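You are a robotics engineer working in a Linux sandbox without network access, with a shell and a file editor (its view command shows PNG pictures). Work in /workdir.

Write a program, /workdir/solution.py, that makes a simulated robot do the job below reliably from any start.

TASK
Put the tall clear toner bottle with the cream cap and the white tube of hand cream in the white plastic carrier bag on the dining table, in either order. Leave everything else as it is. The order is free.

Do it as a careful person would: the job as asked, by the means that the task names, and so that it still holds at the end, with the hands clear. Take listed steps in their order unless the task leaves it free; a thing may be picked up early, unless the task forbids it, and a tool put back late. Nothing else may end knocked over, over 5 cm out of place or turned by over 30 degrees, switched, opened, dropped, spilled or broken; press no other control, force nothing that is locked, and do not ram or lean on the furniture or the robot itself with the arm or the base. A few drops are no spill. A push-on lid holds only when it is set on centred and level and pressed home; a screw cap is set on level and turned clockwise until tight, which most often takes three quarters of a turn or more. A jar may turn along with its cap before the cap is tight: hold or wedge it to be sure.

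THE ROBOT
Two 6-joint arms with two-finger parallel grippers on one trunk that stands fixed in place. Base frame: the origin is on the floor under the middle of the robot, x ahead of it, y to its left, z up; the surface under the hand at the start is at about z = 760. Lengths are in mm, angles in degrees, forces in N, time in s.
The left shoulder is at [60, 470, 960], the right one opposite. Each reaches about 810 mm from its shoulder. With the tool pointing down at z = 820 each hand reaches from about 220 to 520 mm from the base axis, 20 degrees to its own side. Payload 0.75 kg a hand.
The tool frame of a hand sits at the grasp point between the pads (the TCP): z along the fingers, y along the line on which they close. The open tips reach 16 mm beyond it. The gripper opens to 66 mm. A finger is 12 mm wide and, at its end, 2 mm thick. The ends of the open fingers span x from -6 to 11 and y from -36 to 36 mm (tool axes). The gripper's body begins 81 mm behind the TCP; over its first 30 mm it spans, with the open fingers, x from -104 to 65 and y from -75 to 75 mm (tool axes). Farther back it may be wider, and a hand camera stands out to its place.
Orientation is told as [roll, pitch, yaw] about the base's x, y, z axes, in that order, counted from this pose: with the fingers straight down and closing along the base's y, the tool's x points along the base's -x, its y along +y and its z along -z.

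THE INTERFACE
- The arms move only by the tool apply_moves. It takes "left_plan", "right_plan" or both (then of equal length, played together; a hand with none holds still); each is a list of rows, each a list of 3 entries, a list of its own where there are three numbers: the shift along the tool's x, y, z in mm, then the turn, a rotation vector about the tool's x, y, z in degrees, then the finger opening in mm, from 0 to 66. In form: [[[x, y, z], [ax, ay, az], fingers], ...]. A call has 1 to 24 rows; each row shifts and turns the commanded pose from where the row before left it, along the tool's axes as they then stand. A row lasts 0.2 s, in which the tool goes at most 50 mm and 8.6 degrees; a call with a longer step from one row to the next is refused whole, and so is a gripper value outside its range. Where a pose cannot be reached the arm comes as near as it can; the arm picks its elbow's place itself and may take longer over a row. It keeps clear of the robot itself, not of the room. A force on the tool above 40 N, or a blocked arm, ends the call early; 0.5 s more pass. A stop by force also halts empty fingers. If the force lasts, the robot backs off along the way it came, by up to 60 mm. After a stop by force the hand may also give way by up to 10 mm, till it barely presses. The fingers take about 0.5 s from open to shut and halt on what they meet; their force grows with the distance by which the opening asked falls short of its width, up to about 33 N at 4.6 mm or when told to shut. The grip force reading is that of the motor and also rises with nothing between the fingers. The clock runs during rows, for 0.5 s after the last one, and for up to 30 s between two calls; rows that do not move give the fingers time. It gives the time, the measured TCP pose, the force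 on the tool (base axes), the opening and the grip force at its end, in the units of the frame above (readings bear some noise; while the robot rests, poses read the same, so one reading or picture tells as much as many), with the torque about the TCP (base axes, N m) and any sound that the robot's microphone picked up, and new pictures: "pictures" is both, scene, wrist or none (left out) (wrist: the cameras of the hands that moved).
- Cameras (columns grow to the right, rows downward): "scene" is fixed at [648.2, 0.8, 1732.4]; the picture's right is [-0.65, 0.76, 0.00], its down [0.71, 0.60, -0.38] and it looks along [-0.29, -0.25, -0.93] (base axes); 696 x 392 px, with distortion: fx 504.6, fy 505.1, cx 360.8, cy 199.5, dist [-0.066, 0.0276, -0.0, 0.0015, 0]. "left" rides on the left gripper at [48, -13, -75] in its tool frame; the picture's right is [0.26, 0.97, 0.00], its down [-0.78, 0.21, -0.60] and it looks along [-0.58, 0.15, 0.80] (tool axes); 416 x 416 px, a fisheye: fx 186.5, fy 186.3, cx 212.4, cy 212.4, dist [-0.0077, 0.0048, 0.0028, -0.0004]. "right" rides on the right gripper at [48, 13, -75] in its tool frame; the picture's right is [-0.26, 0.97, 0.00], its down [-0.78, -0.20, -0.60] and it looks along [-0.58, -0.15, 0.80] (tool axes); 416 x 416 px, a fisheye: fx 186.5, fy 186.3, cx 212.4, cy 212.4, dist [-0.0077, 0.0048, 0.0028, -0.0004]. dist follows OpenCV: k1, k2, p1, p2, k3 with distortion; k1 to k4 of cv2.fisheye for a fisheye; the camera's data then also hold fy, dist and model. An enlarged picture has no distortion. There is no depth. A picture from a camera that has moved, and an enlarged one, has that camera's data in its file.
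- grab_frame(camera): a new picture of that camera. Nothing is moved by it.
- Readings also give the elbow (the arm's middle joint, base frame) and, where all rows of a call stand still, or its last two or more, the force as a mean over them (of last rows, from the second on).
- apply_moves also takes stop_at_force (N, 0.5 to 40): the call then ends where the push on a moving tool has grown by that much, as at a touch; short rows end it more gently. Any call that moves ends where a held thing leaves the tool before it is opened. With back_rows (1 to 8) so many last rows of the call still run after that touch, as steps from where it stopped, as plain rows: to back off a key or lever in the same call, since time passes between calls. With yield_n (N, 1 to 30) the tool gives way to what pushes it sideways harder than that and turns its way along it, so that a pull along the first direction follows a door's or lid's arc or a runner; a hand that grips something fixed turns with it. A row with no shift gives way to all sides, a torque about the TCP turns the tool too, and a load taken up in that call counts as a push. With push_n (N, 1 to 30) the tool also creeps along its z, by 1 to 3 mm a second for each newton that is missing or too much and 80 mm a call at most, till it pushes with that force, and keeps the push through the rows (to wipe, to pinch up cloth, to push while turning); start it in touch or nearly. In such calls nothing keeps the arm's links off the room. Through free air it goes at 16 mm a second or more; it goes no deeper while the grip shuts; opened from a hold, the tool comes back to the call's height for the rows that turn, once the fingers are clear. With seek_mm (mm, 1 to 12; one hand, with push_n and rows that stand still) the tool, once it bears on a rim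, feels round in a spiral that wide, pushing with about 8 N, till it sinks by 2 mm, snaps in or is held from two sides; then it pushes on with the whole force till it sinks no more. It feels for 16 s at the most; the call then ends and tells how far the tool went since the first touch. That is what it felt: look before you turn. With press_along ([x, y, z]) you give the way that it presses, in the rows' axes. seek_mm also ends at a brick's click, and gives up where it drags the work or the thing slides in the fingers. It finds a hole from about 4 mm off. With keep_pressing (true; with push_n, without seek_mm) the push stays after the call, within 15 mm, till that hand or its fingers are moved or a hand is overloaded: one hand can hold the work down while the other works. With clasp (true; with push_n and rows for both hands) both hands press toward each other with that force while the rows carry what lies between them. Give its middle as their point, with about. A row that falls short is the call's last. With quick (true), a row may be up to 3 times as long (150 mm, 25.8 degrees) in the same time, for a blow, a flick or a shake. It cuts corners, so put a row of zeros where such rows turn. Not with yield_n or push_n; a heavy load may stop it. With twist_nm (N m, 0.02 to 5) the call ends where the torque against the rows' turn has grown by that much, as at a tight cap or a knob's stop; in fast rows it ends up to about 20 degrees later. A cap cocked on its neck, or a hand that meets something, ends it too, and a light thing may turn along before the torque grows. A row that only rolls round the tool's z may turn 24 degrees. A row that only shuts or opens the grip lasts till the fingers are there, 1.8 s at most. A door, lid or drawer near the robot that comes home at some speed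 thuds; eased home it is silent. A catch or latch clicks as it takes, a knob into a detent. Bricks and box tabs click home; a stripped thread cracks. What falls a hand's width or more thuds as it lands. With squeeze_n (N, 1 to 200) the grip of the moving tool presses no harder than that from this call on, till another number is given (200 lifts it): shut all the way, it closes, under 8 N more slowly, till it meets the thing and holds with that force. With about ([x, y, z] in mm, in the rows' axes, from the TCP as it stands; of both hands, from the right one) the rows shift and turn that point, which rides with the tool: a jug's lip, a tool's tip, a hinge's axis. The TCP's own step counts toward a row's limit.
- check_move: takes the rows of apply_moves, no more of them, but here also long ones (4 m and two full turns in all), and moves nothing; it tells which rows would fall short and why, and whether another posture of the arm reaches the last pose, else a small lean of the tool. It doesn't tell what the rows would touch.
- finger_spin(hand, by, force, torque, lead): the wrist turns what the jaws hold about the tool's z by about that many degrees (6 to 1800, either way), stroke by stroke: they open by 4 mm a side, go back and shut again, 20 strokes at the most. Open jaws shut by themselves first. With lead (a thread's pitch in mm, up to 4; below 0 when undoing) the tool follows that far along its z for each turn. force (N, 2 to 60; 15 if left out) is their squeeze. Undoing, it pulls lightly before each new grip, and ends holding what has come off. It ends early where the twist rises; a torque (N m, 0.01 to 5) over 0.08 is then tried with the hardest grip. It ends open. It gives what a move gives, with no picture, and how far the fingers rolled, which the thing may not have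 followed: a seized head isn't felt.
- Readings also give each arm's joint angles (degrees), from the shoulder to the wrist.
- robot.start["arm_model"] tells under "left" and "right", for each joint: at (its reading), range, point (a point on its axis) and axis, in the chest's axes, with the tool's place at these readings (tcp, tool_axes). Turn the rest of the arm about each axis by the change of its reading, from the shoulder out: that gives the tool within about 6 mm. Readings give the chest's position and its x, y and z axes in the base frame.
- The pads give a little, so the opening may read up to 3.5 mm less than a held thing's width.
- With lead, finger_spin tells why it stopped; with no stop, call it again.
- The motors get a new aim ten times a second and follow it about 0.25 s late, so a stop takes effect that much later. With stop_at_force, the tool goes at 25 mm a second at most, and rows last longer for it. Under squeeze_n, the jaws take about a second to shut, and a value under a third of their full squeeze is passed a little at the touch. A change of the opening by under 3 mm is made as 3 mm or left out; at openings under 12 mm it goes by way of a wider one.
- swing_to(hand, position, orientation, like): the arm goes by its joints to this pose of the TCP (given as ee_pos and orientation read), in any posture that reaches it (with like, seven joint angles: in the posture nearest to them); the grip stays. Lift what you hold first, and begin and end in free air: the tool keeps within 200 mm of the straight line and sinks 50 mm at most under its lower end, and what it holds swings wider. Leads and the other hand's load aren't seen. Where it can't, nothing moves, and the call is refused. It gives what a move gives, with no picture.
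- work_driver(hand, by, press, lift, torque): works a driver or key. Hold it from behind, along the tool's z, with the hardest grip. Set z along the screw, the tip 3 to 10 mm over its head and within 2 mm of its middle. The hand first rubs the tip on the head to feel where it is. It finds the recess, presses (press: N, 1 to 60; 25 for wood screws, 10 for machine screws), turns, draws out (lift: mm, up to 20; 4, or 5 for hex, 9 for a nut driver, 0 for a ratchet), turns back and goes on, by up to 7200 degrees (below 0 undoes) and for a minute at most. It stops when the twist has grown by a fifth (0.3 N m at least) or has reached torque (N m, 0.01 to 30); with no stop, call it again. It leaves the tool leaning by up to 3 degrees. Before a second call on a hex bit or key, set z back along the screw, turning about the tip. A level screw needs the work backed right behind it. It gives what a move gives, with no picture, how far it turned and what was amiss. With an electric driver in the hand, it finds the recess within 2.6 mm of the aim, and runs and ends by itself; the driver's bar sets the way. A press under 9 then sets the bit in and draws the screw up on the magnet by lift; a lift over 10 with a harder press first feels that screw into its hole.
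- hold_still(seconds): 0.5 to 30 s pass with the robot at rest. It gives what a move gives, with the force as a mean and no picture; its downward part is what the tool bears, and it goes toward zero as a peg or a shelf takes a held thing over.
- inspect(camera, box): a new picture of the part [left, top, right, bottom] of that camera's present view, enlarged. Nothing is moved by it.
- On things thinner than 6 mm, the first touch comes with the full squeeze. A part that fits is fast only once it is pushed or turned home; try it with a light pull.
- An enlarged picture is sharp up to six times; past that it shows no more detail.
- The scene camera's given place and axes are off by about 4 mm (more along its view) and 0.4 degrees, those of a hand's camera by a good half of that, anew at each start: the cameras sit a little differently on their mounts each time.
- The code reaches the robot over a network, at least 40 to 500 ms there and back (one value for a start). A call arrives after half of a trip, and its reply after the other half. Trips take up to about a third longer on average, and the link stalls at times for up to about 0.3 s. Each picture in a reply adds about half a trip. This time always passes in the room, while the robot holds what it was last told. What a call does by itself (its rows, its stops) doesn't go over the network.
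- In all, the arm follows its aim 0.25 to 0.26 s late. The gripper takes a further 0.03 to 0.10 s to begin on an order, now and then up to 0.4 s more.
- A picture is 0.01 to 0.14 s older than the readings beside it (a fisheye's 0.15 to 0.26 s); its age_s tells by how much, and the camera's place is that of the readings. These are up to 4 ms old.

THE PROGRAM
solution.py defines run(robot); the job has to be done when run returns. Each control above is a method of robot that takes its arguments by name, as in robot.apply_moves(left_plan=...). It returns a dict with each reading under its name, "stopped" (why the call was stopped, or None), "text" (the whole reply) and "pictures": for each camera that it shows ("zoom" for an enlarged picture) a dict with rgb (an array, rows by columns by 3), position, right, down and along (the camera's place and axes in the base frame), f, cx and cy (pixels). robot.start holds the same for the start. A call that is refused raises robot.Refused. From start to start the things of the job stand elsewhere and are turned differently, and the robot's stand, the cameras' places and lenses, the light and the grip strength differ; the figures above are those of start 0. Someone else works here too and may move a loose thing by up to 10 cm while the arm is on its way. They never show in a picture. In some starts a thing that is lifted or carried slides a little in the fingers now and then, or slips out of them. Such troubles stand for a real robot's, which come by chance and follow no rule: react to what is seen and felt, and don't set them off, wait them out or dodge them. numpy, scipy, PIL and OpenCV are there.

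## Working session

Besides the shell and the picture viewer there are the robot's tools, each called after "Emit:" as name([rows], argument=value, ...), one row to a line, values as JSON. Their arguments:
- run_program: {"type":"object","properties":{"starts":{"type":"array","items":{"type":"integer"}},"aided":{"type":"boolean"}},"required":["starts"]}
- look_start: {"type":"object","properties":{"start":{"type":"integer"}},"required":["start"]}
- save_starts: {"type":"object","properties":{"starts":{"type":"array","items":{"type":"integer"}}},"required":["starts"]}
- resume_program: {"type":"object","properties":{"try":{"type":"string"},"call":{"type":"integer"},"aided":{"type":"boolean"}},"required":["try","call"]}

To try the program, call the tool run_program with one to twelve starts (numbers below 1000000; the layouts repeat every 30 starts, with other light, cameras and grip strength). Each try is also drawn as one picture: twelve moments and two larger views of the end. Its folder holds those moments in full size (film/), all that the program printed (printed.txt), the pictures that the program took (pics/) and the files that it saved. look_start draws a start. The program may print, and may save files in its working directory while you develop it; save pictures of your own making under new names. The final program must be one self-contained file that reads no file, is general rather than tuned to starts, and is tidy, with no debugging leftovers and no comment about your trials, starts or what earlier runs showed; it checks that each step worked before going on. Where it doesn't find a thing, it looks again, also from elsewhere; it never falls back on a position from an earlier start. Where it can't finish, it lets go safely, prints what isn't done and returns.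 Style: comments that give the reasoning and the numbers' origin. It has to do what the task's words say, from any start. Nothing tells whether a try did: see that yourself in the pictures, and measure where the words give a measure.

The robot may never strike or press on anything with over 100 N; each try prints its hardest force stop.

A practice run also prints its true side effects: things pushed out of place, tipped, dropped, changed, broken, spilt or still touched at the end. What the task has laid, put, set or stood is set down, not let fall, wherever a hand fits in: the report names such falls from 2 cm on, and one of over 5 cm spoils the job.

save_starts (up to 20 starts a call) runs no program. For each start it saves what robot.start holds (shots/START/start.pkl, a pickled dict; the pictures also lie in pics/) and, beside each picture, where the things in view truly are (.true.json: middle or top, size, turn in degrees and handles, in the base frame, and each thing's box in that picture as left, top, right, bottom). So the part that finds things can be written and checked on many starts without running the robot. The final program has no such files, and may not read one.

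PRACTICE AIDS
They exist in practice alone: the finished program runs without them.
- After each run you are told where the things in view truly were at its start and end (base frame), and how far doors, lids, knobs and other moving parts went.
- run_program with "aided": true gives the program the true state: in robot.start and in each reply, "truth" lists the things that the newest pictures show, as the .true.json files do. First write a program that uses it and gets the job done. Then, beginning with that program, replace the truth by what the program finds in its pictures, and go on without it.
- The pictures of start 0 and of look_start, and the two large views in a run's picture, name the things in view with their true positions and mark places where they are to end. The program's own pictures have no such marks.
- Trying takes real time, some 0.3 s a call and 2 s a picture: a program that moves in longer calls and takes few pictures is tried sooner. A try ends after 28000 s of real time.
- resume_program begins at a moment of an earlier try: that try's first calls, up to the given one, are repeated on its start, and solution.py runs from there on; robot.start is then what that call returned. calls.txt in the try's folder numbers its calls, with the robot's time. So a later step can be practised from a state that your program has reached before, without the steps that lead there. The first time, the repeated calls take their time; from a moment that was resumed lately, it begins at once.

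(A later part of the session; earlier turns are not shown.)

View /workdir/tmp/ov0.png

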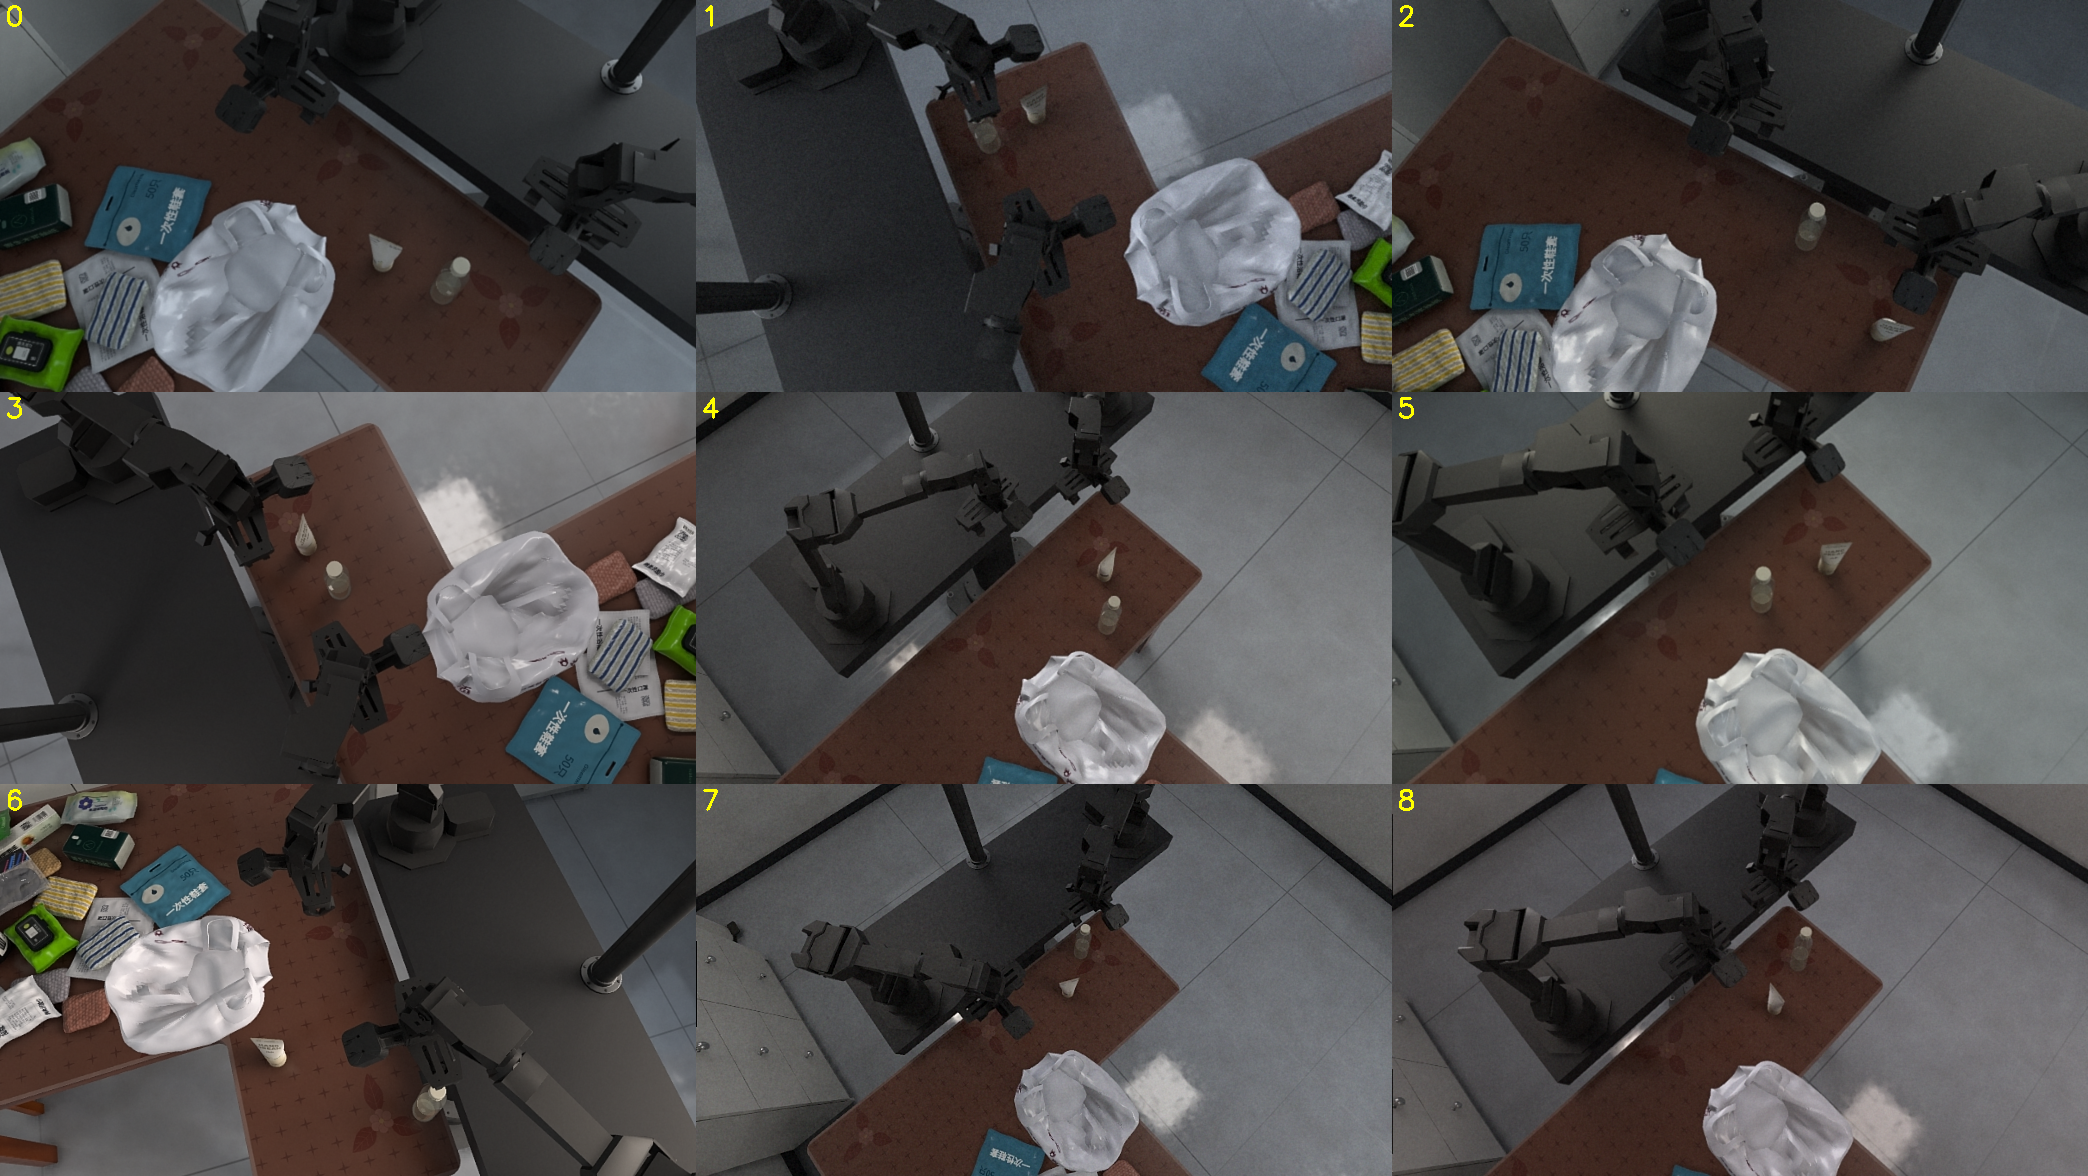

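View /workdir/tmp/ov1.png

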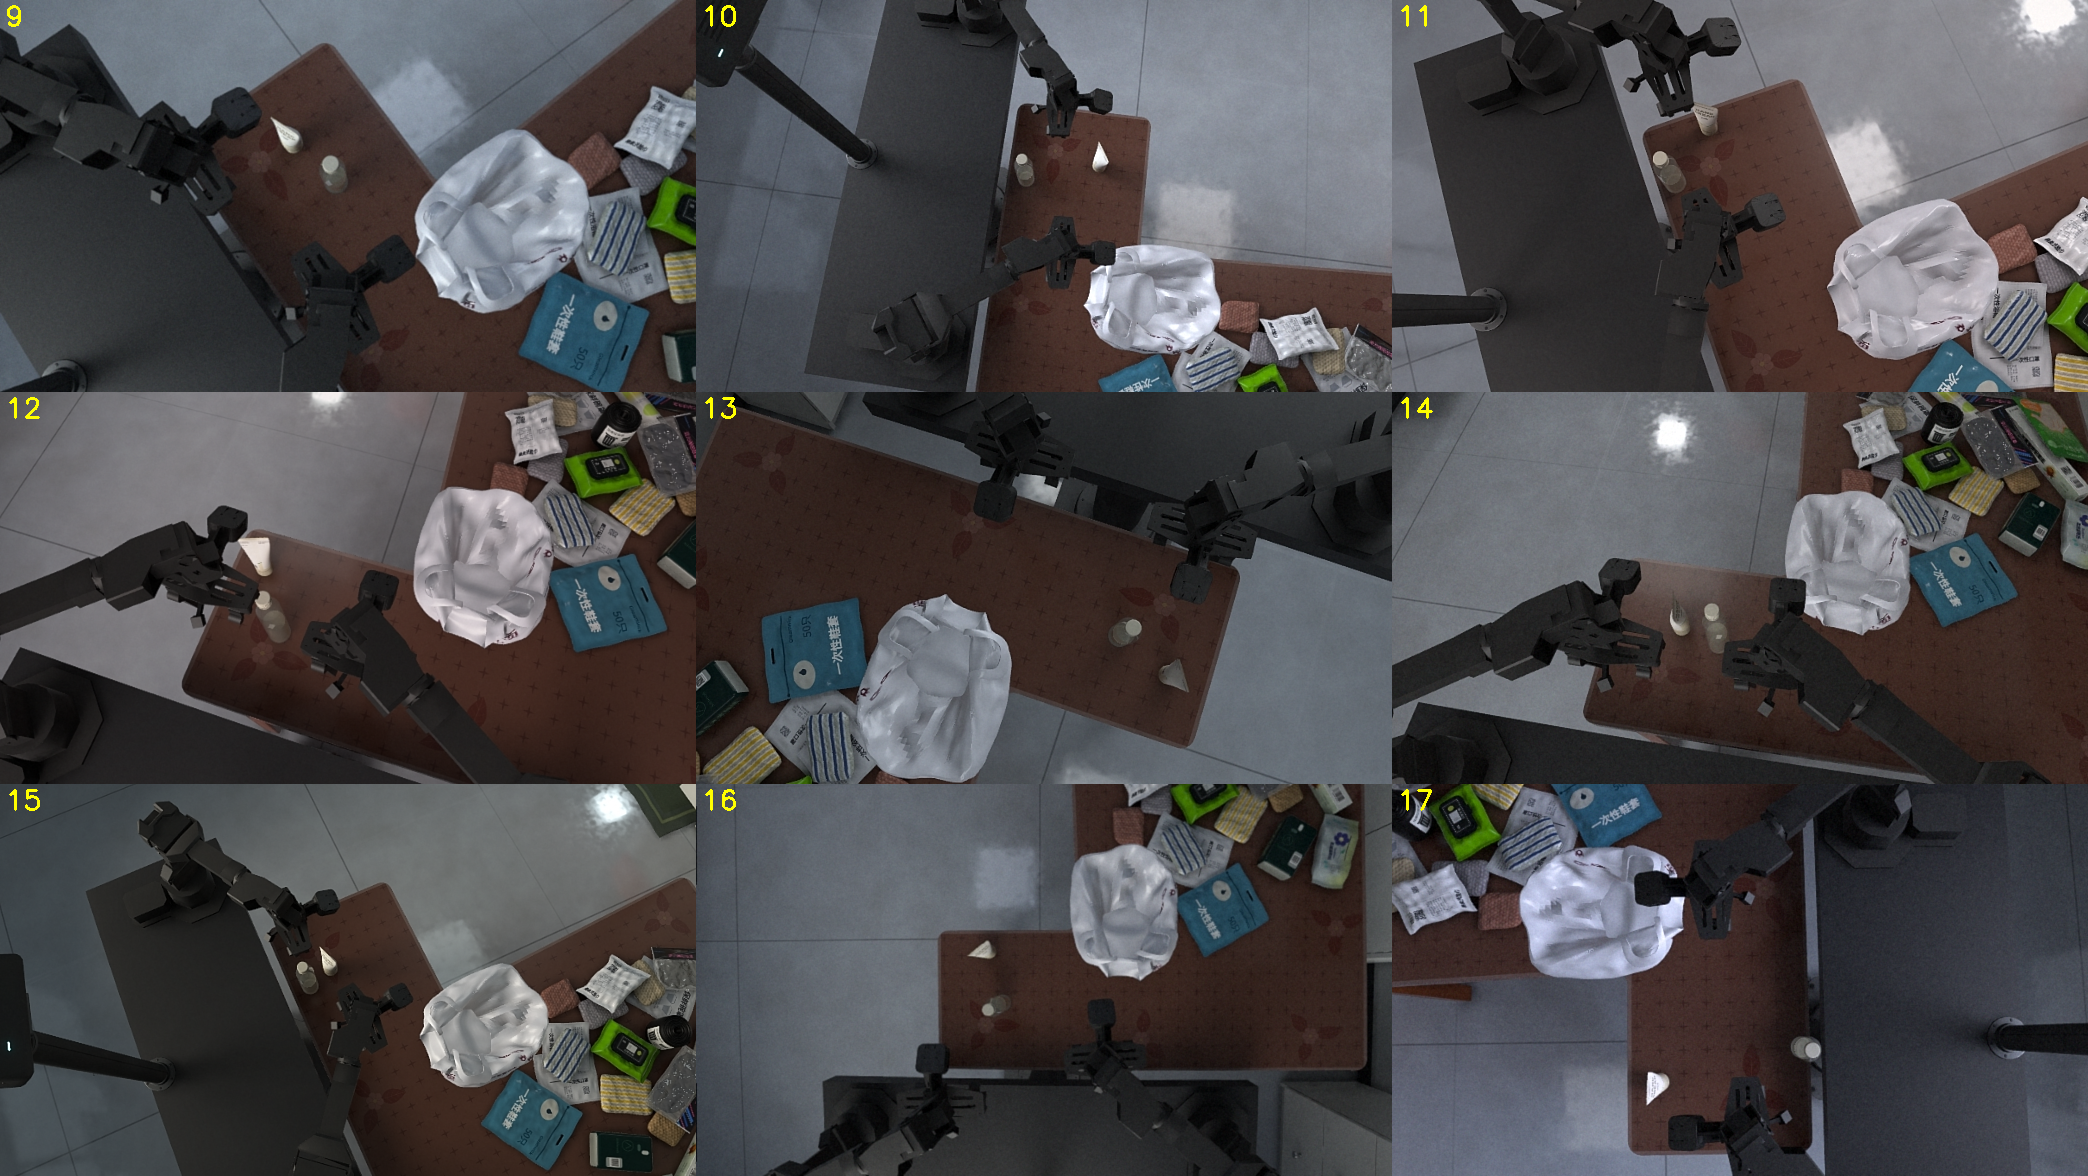

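View /workdir/tmp/ov2.png

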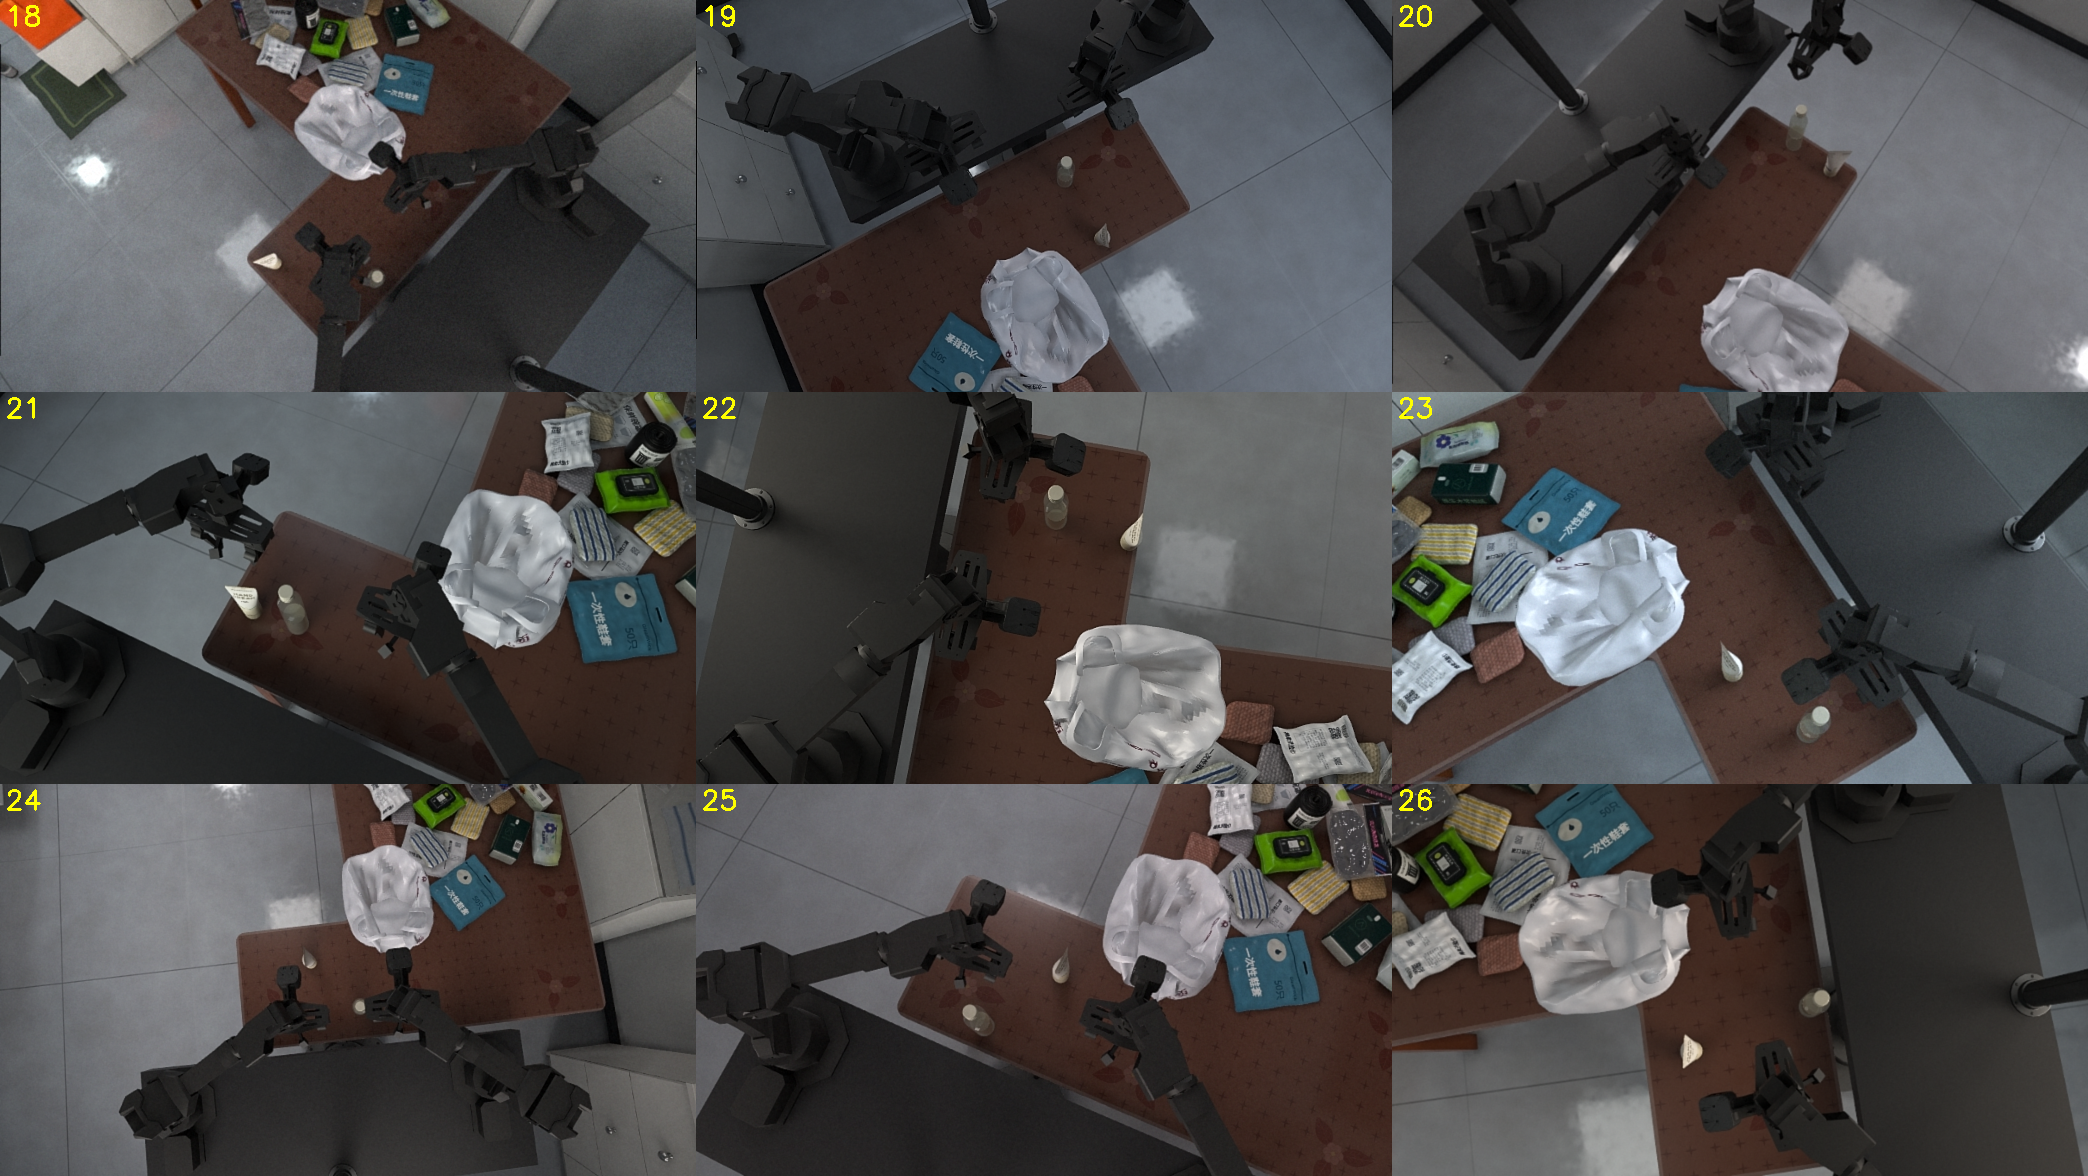

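```bash
cd /workdir; cat > tmp/kin0.py <<'E'
import pickle, numpy as np
from scipy.spatial.transform import Rotation as Ro
np.set_printoptions(precision=2,suppress=True)
for s in (0,1,5):
  d=pickle.load(open(f'shots/{s}/start.pkl','rb'))
  for h in ('left','right'):
    m=d['arm_model'][h]
    P=np.array(m['point']);A=np.array(m['axis']);t=np.array(m['tcp']);R=np.array(m['tool_axes']).T
    for j in range(7):
        if np.linalg.norm(A[j])<.5: continue
        r=Ro.from_rotvec(-np.radians(m['at'][j])*A[j]/np.linalg.norm(A[j])).as_matrix()
        for k in range(j+1,7):
            P[k]=r@(P[k]-P[j])+P[j];A[k]=r@A[k]
        t=r@(t-P[j])+P[j];R=r@R
    print(s,h);print(np.c_[P,A]);print(t);print(R)
E
python3 tmp/kin0.py | head -60
python3 - <<'E'
import pickle, numpy as np
np.set_printoptions(precision=3,suppress=True)
for s in range(0,40,3):
    d=pickle.load(open(f'/workdir/shots/{s}/start.pkl','rb'))
    p=d['pictures']
    print(s,[(p[c]['f'],p[c]['cx'],p[c]['cy'],p[c]['rgb'].shape) for c in ('scene','left','right')], p['scene']['along'])
    from scipy.spatial.transform import Rotation as Ro
    for h in ('left','right'):
        R=Ro.from_euler('xyz',d[h+'_orientation'],degrees=True).as_matrix()@np.diag([-1,1,-1])
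        print('   ',h,R.T@(p[h]['position']-d[h+'_ee_pos']),R.T@p[h]['along'],R.T@p[h]['right'])
E
```

```text
0 left
[[ 60.   470.   -48.     0.     0.    -1.  ]
 [ 60.   470.     0.     0.     1.     0.  ]
 [ 60.   470.     0.     0.     0.     0.  ]
 [119.55 470.02 300.05   0.     1.    -0.  ]
 [119.63 470.04 500.01  -0.    -0.    -1.  ]
 [119.58 469.96 600.06   0.     1.    -0.  ]
 [119.66 470.   704.87  -0.    -0.    -1.  ]]
[119.54 470.   799.78]
[[ 1.  0. -0.]
 [-0.  1.  0.]
 [ 0. -0.  1.]]
0 right
[[  60.   -470.    -48.1     0.      0.      1.  ]
 [  60.   -470.     -0.      0.      1.      0.  ]
 [  60.   -470.     -0.      0.      0.      0.  ]
 [ 119.5  -470.03  300.      0.      1.      0.  ]
 [ 119.54 -470.01  500.     -0.     -0.      1.  ]
 [ 119.47 -469.98  600.08    0.      1.      0.  ]
 [ 119.5  -469.99  704.88    0.     -0.      1.  ]]
[ 119.42 -470.02  799.89]
[[ 1. -0. -0.]
 [ 0.  1. -0.]
 [ 0.  0.  1.]]
1 left
[[ 60.   470.   -48.1    0.     0.    -1.  ]
 [ 60.   470.     0.    -0.     1.     0.  ]
 [ 60.   470.     0.     0.     0.     0.  ]
 [119.55 469.99 300.04  -0.     1.    -0.  ]
 [119.59 469.97 500.02   0.     0.    -1.  ]
 [119.56 470.   600.05   0.     1.     0.  ]
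 [119.56 470.   704.85  -0.    -0.    -1.  ]]
[119.54 470.01 799.86]
[[ 1.  0. -0.]
 [-0.  1.  0.]
 [ 0.  0.  1.]]
1 right
[[  60.   -470.    -48.      0.      0.      1.  ]
 [  60.   -470.      0.      0.      1.      0.  ]
 [  60.   -470.      0.      0.      0.      0.  ]
 [ 119.57 -470.02  299.98    0.      1.      0.  ]
 [ 119.54 -470.    499.97    0.      0.      1.  ]
 [ 119.57 -470.07  599.96    0.      1.     -0.  ]
 [ 119.58 -469.98  704.66   -0.      0.      1.  ]]
[ 119.43 -469.91  799.67]
[[ 1. -0. -0.]
 [ 0.  1.  0.]
 [ 0. -0.  1.]]
5 left
[[ 60.   470.   -48.1    0.     0.    -1.  ]
 [ 60.   470.    -0.    -0.     1.     0.  ]
 [ 60.   470.    -0.     0.     0.     0.  ]
 [119.54 470.   299.97  -0.     1.     0.  ]
 [119.52 470.03 500.01   0.    -0.    -1.  ]
 [119.45 470.   600.01  -0.     1.    -0.  ]
 [119.48 469.98 704.82   0.    -0.    -1.  ]]
[119.38 470.02 799.73]
[[ 1.  0. -0.]
 [-0.  1.  0.]
 [ 0. -0.  1.]]
0 [(504.6, 360.8, 199.5, (392, 696, 3)), (186.5, 212.4, 212.4, (416, 416, 3)), (186.5, 212.4, 212.4, (416, 416, 3))] [-0.289 -0.246 -0.925]
    left [ 47.222 -12.687 -74.833] [-0.576  0.152  0.803] [ 0.254  0.967 -0.   ]
    right [ 47.532  12.282 -74.688] [-0.575 -0.153  0.803] [-0.257  0.966  0.001]
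3 [(504.6, 360.8, 199.5, (392, 696, 3)), (186.5, 212.4, 212.4, (416, 416, 3)), (186.5, 212.4, 212.4, (416, 416, 3))] [ 0.075  0.156 -0.985]
    left [ 46.969 -12.728 -74.969] [-0.576  0.153  0.803] [ 0.256  0.967 -0.001]
    right [ 47.62   12.581 -74.359] [-0.577 -0.153  0.803] [-0.256  0.967  0.001]
6 [(504.6, 360.8, 199.5, (392, 696, 3)), (186.5, 212.4, 212.4, (416, 416, 3)), (186.5, 212.4, 212.4, (416, 416, 3))] [-0.111 -0.378 -0.919]
    left [ 47.869 -11.9   -74.779] [-0.576  0.153  0.803] [0.257 0.966 0.001]
    right [ 47.653  12.895 -73.974] [-0.577 -0.154  0.802] [-0.256  0.967  0.002]
9 [(504.6, 360.8, 199.5, (392, 696, 3)), (186.5, 212.4, 212.4, (416, 416, 3)), (186.5, 212.4, 212.4, (416, 416, 3))] [ 0.073  0.104 -0.992]
    left [ 47.9   -12.998 -75.008] [-0.577  0.153  0.803] [ 0.256  0.967 -0.   ]
    right [ 48.128  12.702 -74.62 ] [-0.577 -0.153  0.802] [-0.256  0.967 -0.   ]
12 [(504.6, 360.8, 199.5, (392, 696, 3)), (186.5, 212.4, 212.4, (416, 416, 3)), (186.5, 212.4, 212.4, (416, 416, 3))] [ 0.361  0.113 -0.926]
    left [ 47.293 -13.146 -74.971] [-0.576  0.151  0.803] [0.256 0.967 0.001]
    right [ 48.068  12.103 -74.58 ] [-0.576 -0.155  0.802] [-0.256  0.967  0.003]
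15 [(504.6, 360.8, 199.5, (392, 696, 3)), (186.5, 212.4, 212.4, (416, 416, 3)), (186.5, 212.4, 212.4, (416, 416, 3))] [ 0.106  0.232 -0.967]
    left [ 48.498 -13.201 -74.806] [-0.577  0.152  0.803] [0.256 0.967 0.001]
    right [ 48.303  12.788 -74.419] [-0.577 -0.154  0.802] [-0.257  0.966  0.   ]
18 [(353.3, 360.8, 199.5, (392, 696, 3)), (186.5, 212.4, 212.4, (416, 416, 3)), (186.5, 212.4, 212.4, (416, 416, 3))] [ 0.193 -0.202 -0.96 ]
    left [ 47.422 -12.049 -74.679] [-0.576  0.153  0.803] [ 0.256  0.967 -0.001]
    right [ 47.599  12.63  -74.783] [-0.577 -0.153  0.803] [-0.256  0.967  0.   ]
21 [(504.6, 360.8, 199.5, (392, 696, 3)), (186.5, 212.4, 212.4, (416, 416, 3)), (186.5, 212.4, 212.4, (416, 416, 3))] [ 0.334  0.147 -0.931]
    left [ 47.085 -12.478 -74.8  ] [-0.577  0.153  0.803] [0.257 0.966 0.   ]
    right [ 47.42  12.92 -74.51] [-0.576 -0.152  0.804] [-0.255  0.967  0.   ]
24 [(319.2, 360.8, 199.5, (392, 696, 3)), (186.5, 212.4, 212.4, (416, 416, 3)), (186.5, 212.4, 212.4, (416, 416, 3))] [ 0.08  -0.009 -0.997]
    left [ 47.368 -13.068 -74.918] [-0.576  0.153  0.803] [ 0.255  0.967 -0.001]
    right [ 47.698  12.463 -74.458] [-0.576 -0.153  0.803] [-0.257  0.966 -0.   ]
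27 [(372.4, 360.8, 199.5, (392, 696, 3)), (186.5, 212.4, 212.4, (416, 416, 3)), (186.5, 212.4, 212.4, (416, 416, 3))] [-0.126  0.295 -0.947]
    left [ 47.152 -13.019 -74.632] [-0.577  0.151  0.803] [0.256 0.967 0.002]
    right [ 47.638  12.5   -74.769] [-0.576 -0.153  0.803] [-0.256  0.967  0.001]
30 [(394.4, 360.8, 199.5, (392, 696, 3)), (186.5, 212.4, 212.4, (416, 416, 3)), (186.5, 212.4, 212.4, (416, 416, 3))] [-0.299  0.132 -0.945]
    left [ 47.798 -13.499 -74.914] [-0.578  0.154  0.801] [ 0.255  0.967 -0.001]
    right [ 47.929  12.423 -74.428] [-0.578 -0.152  0.802] [-0.256  0.967 -0.001]
33 [(419.2, 360.8, 199.5, (392, 696, 3)), (186.5, 212.4, 212.4, (416, 416, 3)), (186.5, 212.4, 212.4, (416, 416, 3))] [-0.18   0.283 -0.942]
    left [ 46.8   -12.597 -74.911] [-0.577  0.153  0.803] [ 0.256  0.967 -0.   ]
    right [ 47.72   12.551 -74.381] [-0.576 -0.152  0.803] [-0.256  0.967 -0.001]
36 [(418.4, 360.8, 199.5, (392, 696, 3)), (186.5, 212.4, 212.4, (416, 416, 3)), (186.5, 212.4, 212.4, (416, 416, 3))] [-0.104  0.305 -0.947]
    left [ 47.001 -12.926 -75.089] [-0.576  0.154  0.803] [ 0.257  0.966 -0.001]
    right [ 47.558  12.263 -74.393] [-0.577 -0.151  0.803] [-0.254  0.967 -0.001]
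39 [(504.6, 360.8, 199.5, (392, 696, 3)), (186.5, 212.4, 212.4, (416, 416, 3)), (186.5, 212.4, 212.4, (416, 416, 3))] [ 0.05   0.391 -0.919]
    left [ 47.674 -13.082 -74.81 ] [-0.577  0.153  0.802] [0.256 0.967 0.   ]
    right [ 47.749  12.522 -74.321] [-0.577 -0.153  0.802] [-0.256  0.967 -0.   ]
```

```bash
cd /workdir; mkdir -p dev; cat > dev/core0.py <<'E'
import numpy as np, cv2, pickle, json, time
from scipy.spatial.transform import Rotation as Ro
np.set_printoptions(precision=1, suppress=True, linewidth=160)
R0 = np.diag([-1.0, 1.0, -1.0])
SH = {'left': np.array([60., 470, 960]), 'right': np.array([60., -470, 960])}
def rot(axis, deg):
    a = np.asarray(axis, float)
    return Ro.from_rotvec(a / np.linalg.norm(a) * np.radians(deg)).as_matrix()
X, Y, Z = np.eye(3)
def pose_of(r, h):
    return np.array(r[h + '_ee_pos'], float), Ro.from_euler('xyz', r[h + '_orientation'], degrees=True).as_matrix() @ R0
def euler_of(R):
    return Ro.from_matrix(R @ R0).as_euler('xyz', degrees=True)
def tool(az, tilt, roll=0):
    return rot(Z, az) @ rot(Y, -tilt) @ R0 @ rot(Z, roll)
def azim(h, p):
    d = np.asarray(p)[:2] - SH[h][:2]
    return np.degrees(np.arctan2(d[1], d[0]))
def rows_between(p0, Ra, p1, Rb, grip, step=40., turn=7.5):
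    rv = Ro.from_matrix(Ra.T @ Rb).as_rotvec()
    n = max(1, int(np.ceil(max(np.linalg.norm(p1 - p0) / step, np.degrees(np.linalg.norm(rv)) / turn))))
    rows = []
    for i in range(n):
        Ri = Ra @ Ro.from_rotvec(rv * i / n).as_matrix()
        rows.append([(Ri.T @ (p1 - p0) / n).tolist(), np.degrees(rv / n).tolist(), grip])
    return rows
class Dev:
    def __init__(s, robot):
        s.robot = robot; s.last = robot.start; s.grip = {'left': 66, 'right': 66}
        s.cmd = {h: pose_of(s.last, h) for h in SH}; s.log = []
    def go(s, h, p, R, from_cmd=True, step=40., **kw):
        p = np.array(p, float)
        p0, Ra = s.cmd[h] if from_cmd else pose_of(s.last, h)
        rows = rows_between(p0, Ra, p, R, s.grip[h], step)
        for i in range(0, len(rows), 24):
            s.last = s.robot.apply_moves(**{h + '_plan': rows[i:i + 24]}, **kw)
            if s.last['stopped']: break
        s.cmd[h] = (p, R)
        q, Q = pose_of(s.last, h)
        print(h, 'want', p, 'err', q - p, np.degrees(Ro.from_matrix(Q @ R.T).as_rotvec()), 'F', s.last[h + '_wrist_force'], 'J', s.last[h + '_joint angles'], 'w', s.last[h + '_gripper_width'], s.last['stopped'], 't', s.last['t'])
        return s.last
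    def snap(s, cam, tag, box=None):
        r = s.robot.grab_frame(camera=cam) if box is None else s.robot.inspect(camera=cam, box=box)
        s.log.append((tag, cam, r, s.last))
        pickle.dump(s.log, open('log.pkl', 'wb'))
        return r
E
cat dev/core0.py - > solution.py <<'E'
def run(robot):
    d = Dev(robot)
    print(robot.start.get('truth'))
    r = d.snap('scene', 'bag', [140, 190, 345, 392]); print(r['text']); print({k: v for k, v in r['pictures']['zoom'].items() if k != 'rgb'}, r['pictures']['zoom']['rgb'].shape, r.keys())
    r = d.snap('scene', 'obj', [350, 210, 490, 320]); print(r['pictures']['zoom']['rgb'].shape)
    r = d.snap('scene', 'all', [0, 0, 696, 392]); print(r['pictures']['zoom']['rgb'].shape)
    r = d.snap('right', 'all', [100, 100, 330, 330]); print({k: v for k, v in r['pictures']['zoom'].items() if k != 'rgb'}, r['pictures']['zoom']['rgb'].shape)
    for p, az, tilt in (([500, -330, 1050], 18, 0), ([600, -300, 1000], 18, 0), ([600, -300, 920], 18, 10), ([450, -450, 950], 30, 20), ([600, -500, 950], 70, 20), ([550, -150, 1050], -30, 0), ([400, -350, 1050], 0, 0)):
        r = d.go('right', p, tool(az, tilt))
        d.snap('right', 'w')
        d.snap('right', 'wz', [110, 90, 330, 310])
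    print(r['text'])
    print(robot.check_move(right_plan=[[[-300, 0, 200], [0, 0, 0], 66]]))
E
```

```text
(no output)
```

Emit:
run_program(starts=[0], aided=true)

```text
start 0: the program ran to its end; ended at 14 s after 26 calls; force stops 0; side effects: none; picture: runs/004_start0/film.png
truly, at the start (base frame, mm): toner bottle middle [396.0, -16.0, 859.0], turned 67.0 degrees; plastic carrier bag middle [644.0, -297.0, 806.0]; hand cream tube middle [424.0, -142.0, 830.0], turned -74.0 degrees; toner bottle cap middle [396.0, -16.0, 953.0], turned 67.0 degrees
truly, at the end (base frame, mm): toner bottle middle [396.0, -16.0, 859.0], turned 67.0 degrees; plastic carrier bag middle [644.0, -297.0, 806.0]; hand cream tube middle [424.0, -142.0, 830.0], turned -74.0 degrees; toner bottle cap middle [396.0, -16.0, 953.0], turned 67.0 degrees; overshoe pouch middle [659.0, -574.0, 769.0], turned -150.0 degrees; dust mask sachet middle [806.0, -518.0, 763.0], turned -108.0 degrees; striped dish sponge middle [829.0, -463.0, 779.0]
truly, parts that move: wipe pack lid turns from 0 (shut) to 160 (open) degrees: -0 at the start, -0 to -0 on the way, -0 at the end
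0.] err [ -4.2 -59.6  -6.7] [ 1.4 -4.3 15.9] F [-11.9, -6.8, -2.7] J [28.2, 49.0, 0.0, 15.2, -0.1, 111.4, 42.2] w 66.0 None t 11.8
right want [ 400. -350. 1050.] err [ 59.2 -91.2 -30.9] [ 1.5 -2.9 15.5] F [18.0, 1.7, 5.5] J [3.3, 6.4, 0.0, 90.0, 1.7, 80.9, -12.5] w 66.0 None t 14.1
t: 14.1
left_ee_pos: [285.6, 51.8, 1044.1]
left_orientation: [0.5, 0.4, 0.0]
left_wrist_force: [1.0, -1.9, 1.2]
left_moment: [0.13, 0.02, -0.03]
left_gripper_width: 66.0
left_grasp_force: 0.0
left_joint angles: [61.6, 24.8, 0.0, 58.3, 0.2, 97.7, 61.6]
left_elbow: [146.0, 311.9, 1207.0]
right_ee_pos: [459.2, -441.2, 1019.1]
right_orientation: [1.1, -3.1, 15.5]
right_wrist_force: [18.0, 1.7, 5.5]
right_moment: [-0.06, 0.29, 0.0]
right_gripper_width: 66.0
right_grasp_force: 0.0
right_joint angles: [3.3, 6.4, 0.0, 90.0, 1.7, 80.9, -12.5]
right_elbow: [151.9, -465.1, 1252.0]
right joints allow a turn about the tool's z of: [180.0, -160.0]
chest position: [-0.0, 0.1, 960.0]
chest axes: [[1.0, 0.0, 0.0], [0.0, 1.0, 0.0], [0.0, 0.0, 1.0]]
{'stopped': None, 'text': 'right hand would fall short: row 1 (row 1: the arm is stretched; short by 121.0 mm and 0.0 degrees; no clear posture reaches the last pose from here)', 'right hand would fall short': 'row 1 (row 1: the arm is stretched; short by 121.0 mm and 0.0 degrees; no clear posture reaches the last pose from here)', 'truth': [{'name': 'toner bottle', 'centre': [396.0, -16.0, 859.0], 'size': [48.0, 48.0, 198.0], 'yaw': 67.0, 'tilt': 0, 'foot_top_z': [760.0, 958.0]}, {'name': 'plastic carrier bag', 'centre': [644.0, -297.0, 806.0], 'corners': [[787.0, -384.0, 817.0], [773.0, -158.0, 831.0], [510.0, -191.0, 831.0], [514.0, -412.0, 801.0]], 'top_z': 860.0}, {'name': 'hand cream tube', 'centre': [424.0, -142.0, 830.0], 'size': [62.0, 40.0, 140.0], 'yaw': -74.0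, 'tilt': 0, 'foot_top_z': [760.0, 900.0]}, {'name': 'toner bottle cap', 'centre': [396.0, -16.0, 953.0], 'size': [28.0, 28.0, 16.0], 'yaw': 67.0, 'tilt': 0, 'foot_top_z': [945.0, 961.0]}, {'name': 'overshoe pouch', 'centre': [659.0, -574.0, 769.0], 'size': [187.0, 217.0, 15.0], 'yaw': -150.0, 'tilt': 2, 'foot_top_z': [759.0, 780.0]}, {'name': 'dust mask sachet', 'centre': [806.0, -518.0, 763.0], 'size': [152.0, 175.0, 6.0], 'yaw': -108.0, 'tilt': 0, 'foot_top_z': [760.0, 766.0]}, {'name': 'striped dish sponge', 'centre': [829.0, -463.0, 779.0], 'corners': [[901.0, -467.0, 778.0], [865.0, -398.0, 778.0], [758.0, -458.0, 773.0], [794.0, -527.0, 772.0]], 'top_z': 791.0}], 'pictures': {}}
```

```bash
cd /workdir; ls runs/004_start0 runs/004_start0/pics; cut -c1-600 runs/004_start0/printed.txt | head -60; cat runs/004_start0/calls.txt | cut -c1-200
```

```text
runs/004_start0:
calls.txt
film
film.png
log.pkl
pics
printed.txt
solution.py

runs/004_start0/pics:
000_left.json
000_left.png
000_right.json
000_right.png
000_scene.json
000_scene.png
001_zoom.json
001_zoom.png
002_zoom.json
002_zoom.png
003_zoom.json
003_zoom.png
004_zoom.json
004_zoom.png
006_right.json
006_right.png
007_zoom.json
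007_zoom.png
009_right.json
009_right.png
010_zoom.json
010_zoom.png
012_right.json
012_right.png
013_zoom.json
013_zoom.png
016_right.json
016_right.png
017_zoom.json
017_zoom.png
019_right.json
019_right.png
020_zoom.json
020_zoom.png
023_right.json
023_right.png
024_zoom.json
024_zoom.png
026_right.json
026_right.png
027_zoom.json
027_zoom.png
[{'name': 'toner bottle', 'centre': [396.0, -16.0, 859.0], 'size': [48.0, 48.0, 198.0], 'yaw': 67.0, 'tilt': 0, 'foot_top_z': [760.0, 958.0]}, {'name': 'plastic carrier bag', 'centre': [644.0, -297.0, 806.0], 'corners': [[787.0, -384.0, 817.0], [773.0, -158.0, 831.0], [510.0, -191.0, 831.0], [514.0, -412.0, 801.0]], 'top_z': 860.0}, {'name': 'hand cream tube', 'centre': [424.0, -142.0, 830.0], 'size': [62.0, 40.0, 140.0], 'yaw': -74.0, 'tilt': 0, 'foot_top_z': [760.0, 900.0]}, {'name': 'toner bottle cap', 'centre': [396.0, -16.0, 953.0], 'size': [28.0, 28.0, 16.0], 'yaw': 67.0, 'tilt': 0, 'foo
1.89 times; it has an f, cx and cy of its own
{'position': array([ 648.2,    0.8, 1732.4]), 'right': array([-0.6,  0.8,  0. ]), 'down': array([ 0.7,  0.6, -0.4]), 'along': array([-0.3, -0.2, -0.9]), 'f': 953.6, 'cx': 576.3, 'cy': 18.1, 'age_s': 0.051} (390, 696, 3) dict_keys(['stopped', 'text', '1.89 times; it has an f, cx and cy of its own', 'truth', 'pictures'])
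(390, 696, 3)
(390, 696, 3)
{'position': array([ 354.7, -336.8, 1164.2]), 'right': array([ 0.3,  1. , -0. ]), 'down': array([ 0.8, -0.2,  0.6]), 'along': array([ 0.6, -0.2, -0.8]), 'f': 243.6, 'cx': 201.3, 'cy': 201.3, 'age_s': 0.192} (416, 416, 3)
right want [ 500. -330. 1050.] err [-1.6  1.8  0.8] [ 0.1 -0.1 -0.1] F [-20.3, -6.1, -8.6] J [17.9, 20.8, 0.0, 63.2, 0.1, 96.0, 0.0] w 66.0 None t 1.6
right want [ 600. -300. 1000.] err [-11.9  -2.6   5.2] [ 0.2  0.1 -0.1] F [-10.1, -2.3, -1.3] J [17.5, 53.3, 0.0, 14.4, 0.2, 112.3, -0.3] w 66.0 None t 3.2
right want [ 600. -300.  920.] err [-10.3  -2.2 -10.7] [-0.6  1.8  0.1] F [26.6, 7.7, 0.0] J [17.6, 38.1, 0.0, 61.9, 0.0, 71.9, -0.5] w 66.0 None t 4.7
right want [ 450. -450.  950.] err [-11.4  -1.6  -2.9] [ 0.3  1.1 -0.1] F [15.4, -1.0, -0.1] J [-3.0, -1.6, 0.0, 116.4, 14.3, 50.2, -40.5] w 66.0 None t 6.7
right want [ 600. -500.  950.] err [-12.9  -3.    5.3] [ 0.5  0.  -0.5] F [-21.2, 4.7, -3.5] J [-11.1, 33.3, 0.0, 63.5, 20.5, 80.5, -83.5] w 66.0 None t 8.6
right want [ 550. -150. 1050.] err [ -4.2 -59.6  -6.7] [ 1.4 -4.3 15.9] F [-11.9, -6.8, -2.7] J [28.2, 49.0, 0.0, 15.2, -0.1, 111.4, 42.2] w 66.0 None t 11.8
right want [ 400. -350. 1050.] err [ 59.2 -91.2 -30.9] [ 1.5 -2.9 15.5] F [18.0, 1.7, 5.5] J [3.3, 6.4, 0.0, 90.0, 1.7, 80.9, -12.5] w 66.0 None t 14.1
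t: 14.1
left_ee_pos: [285.6, 51.8, 1044.1]
left_orientation: [0.5, 0.4, 0.0]
left_wrist_force: [1.0, -1.9, 1.2]
left_moment: [0.13, 0.02, -0.03]
left_gripper_width: 66.0
left_grasp_force: 0.0
left_joint angles: [61.6, 24.8, 0.0, 58.3, 0.2, 97.7, 61.6]
left_elbow: [146.0, 311.9, 1207.0]
right_ee_pos: [459.2, -441.2, 1019.1]
right_orientation: [1.1, -3.1, 15.5]
right_wrist_force: [18.0, 1.7, 5.5]
right_moment: [-0.06, 0.29, 0.0]
right_gripper_width: 66.0
right_grasp_force: 0.0
right_joint angles: [3.3, 6.4, 0.0, 90.0, 1.7, 80.9, -12.5]
right_elbow: [151.9, -465.1, 1252.0]
right joints allow a turn about the tool's z of: [180.0, -160.0]
chest position: [-0.0, 0.1, 960.0]
chest axes: [[1.0, 0.0, 0.0], [0.0, 1.0, 0.0], [0.0, 0.0, 1.0]]
{'stopped': None, 'text': 'right hand would fall short: row 1 (row 1: the arm is stretched; short by 121.0 mm and 0.0 degrees; no clear posture reaches the last pose from here)', 'right hand would fall short': 'row 1 (row 1: the arm is stretched; short by 121.0 mm and 0.0 degrees; no clear posture reaches the last pose from here)', 'truth': [{'name': 'toner bottle', 'centre': [396.0, -16.0, 859.0], 'size': [48.0, 48.0, 198.0], 'yaw': 67.0, 'tilt': 0, 'foot_top_z': [760.0, 958.0]}, {'name': 'plastic carrier bag', 'centre': [644.0, -297.0, 806.0], 'corners': [[787.0, -384.0, 817.0], [773.0, -158
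1 0.1 s inspect
2 0.1 s inspect
3 0.2 s inspect
4 0.3 s inspect
5 1.6 s apply_moves
6 1.6 s grab_frame
7 1.7 s inspect
8 3.2 s apply_moves
9 3.2 s grab_frame
10 3.3 s inspect
11 4.7 s apply_moves
12 4.7 s grab_frame
13 4.9 s inspect
14 6.7 s apply_moves
15 6.8 s grab_frame
16 6.8 s inspect
17 8.6 s apply_moves
18 8.7 s grab_frame
19 8.8 s inspect
20 11.8 s apply_moves
21 11.8 s grab_frame
22 11.9 s inspect
23 14.1 s apply_moves
24 14.2 s grab_frame
25 14.3 s inspect
26 14.4 s check_move
```

View /workdir/runs/004_start0/film.png

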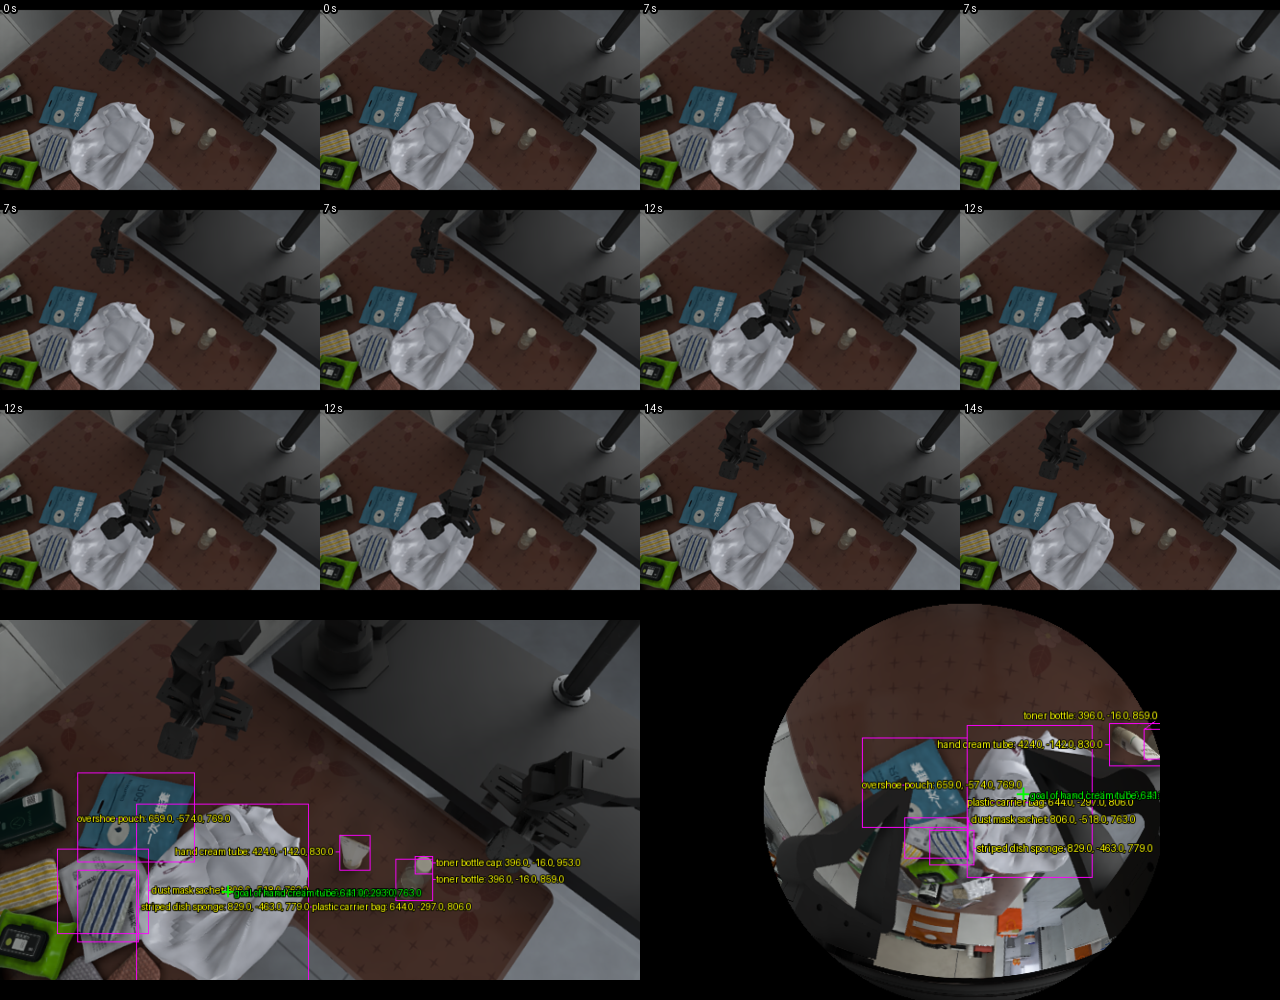

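```bash
cd /workdir; cat > tmp/mont.py <<'E'
import sys, cv2, numpy as np
def mont(files, out, cols=3, scale=1.0, gain=1.0):
    ims=[cv2.imread(f) if isinstance(f,str) else f for f in files]
    h=max(i.shape[0] for i in ims); w=max(i.shape[1] for i in ims)
    rows=(len(ims)+cols-1)//cols
    M=np.zeros((rows*h,cols*w,3),np.uint8)
    for k,i in enumerate(ims):
        i=np.clip(i*float(gain),0,255).astype(np.uint8)
        if isinstance(files[k],str): cv2.putText(i,files[k].split('/')[-1][:-4],(3,14),0,0.5,(0,255,255),1)
        M[k//cols*h:k//cols*h+i.shape[0],k%cols*w:k%cols*w+i.shape[1]]=i
    if scale!=1: M=cv2.resize(M,None,fx=scale,fy=scale,interpolation=cv2.INTER_CUBIC if scale>1 else cv2.INTER_AREA)
    cv2.imwrite(out,M)
if __name__=='__main__':
    mont(sys.argv[5:],sys.argv[1],int(sys.argv[2]),float(sys.argv[3]),float(sys.argv[4]))
E
P=runs/004_start0/pics; python3 tmp/mont.py tmp/a.png 2 1.3 1.3 $P/001_zoom.png $P/002_zoom.png; python3 tmp/mont.py tmp/b.png 4 1.1 1.2 $P/006_right.png $P/007_zoom.png $P/009_right.png $P/010_zoom.png $P/012_right.png $P/013_zoom.png $P/016_right.png $P/017_zoom.png $P/019_right.png $P/020_zoom.png $P/023_right.png $P/024_zoom.png
```

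```text
(no output)
```

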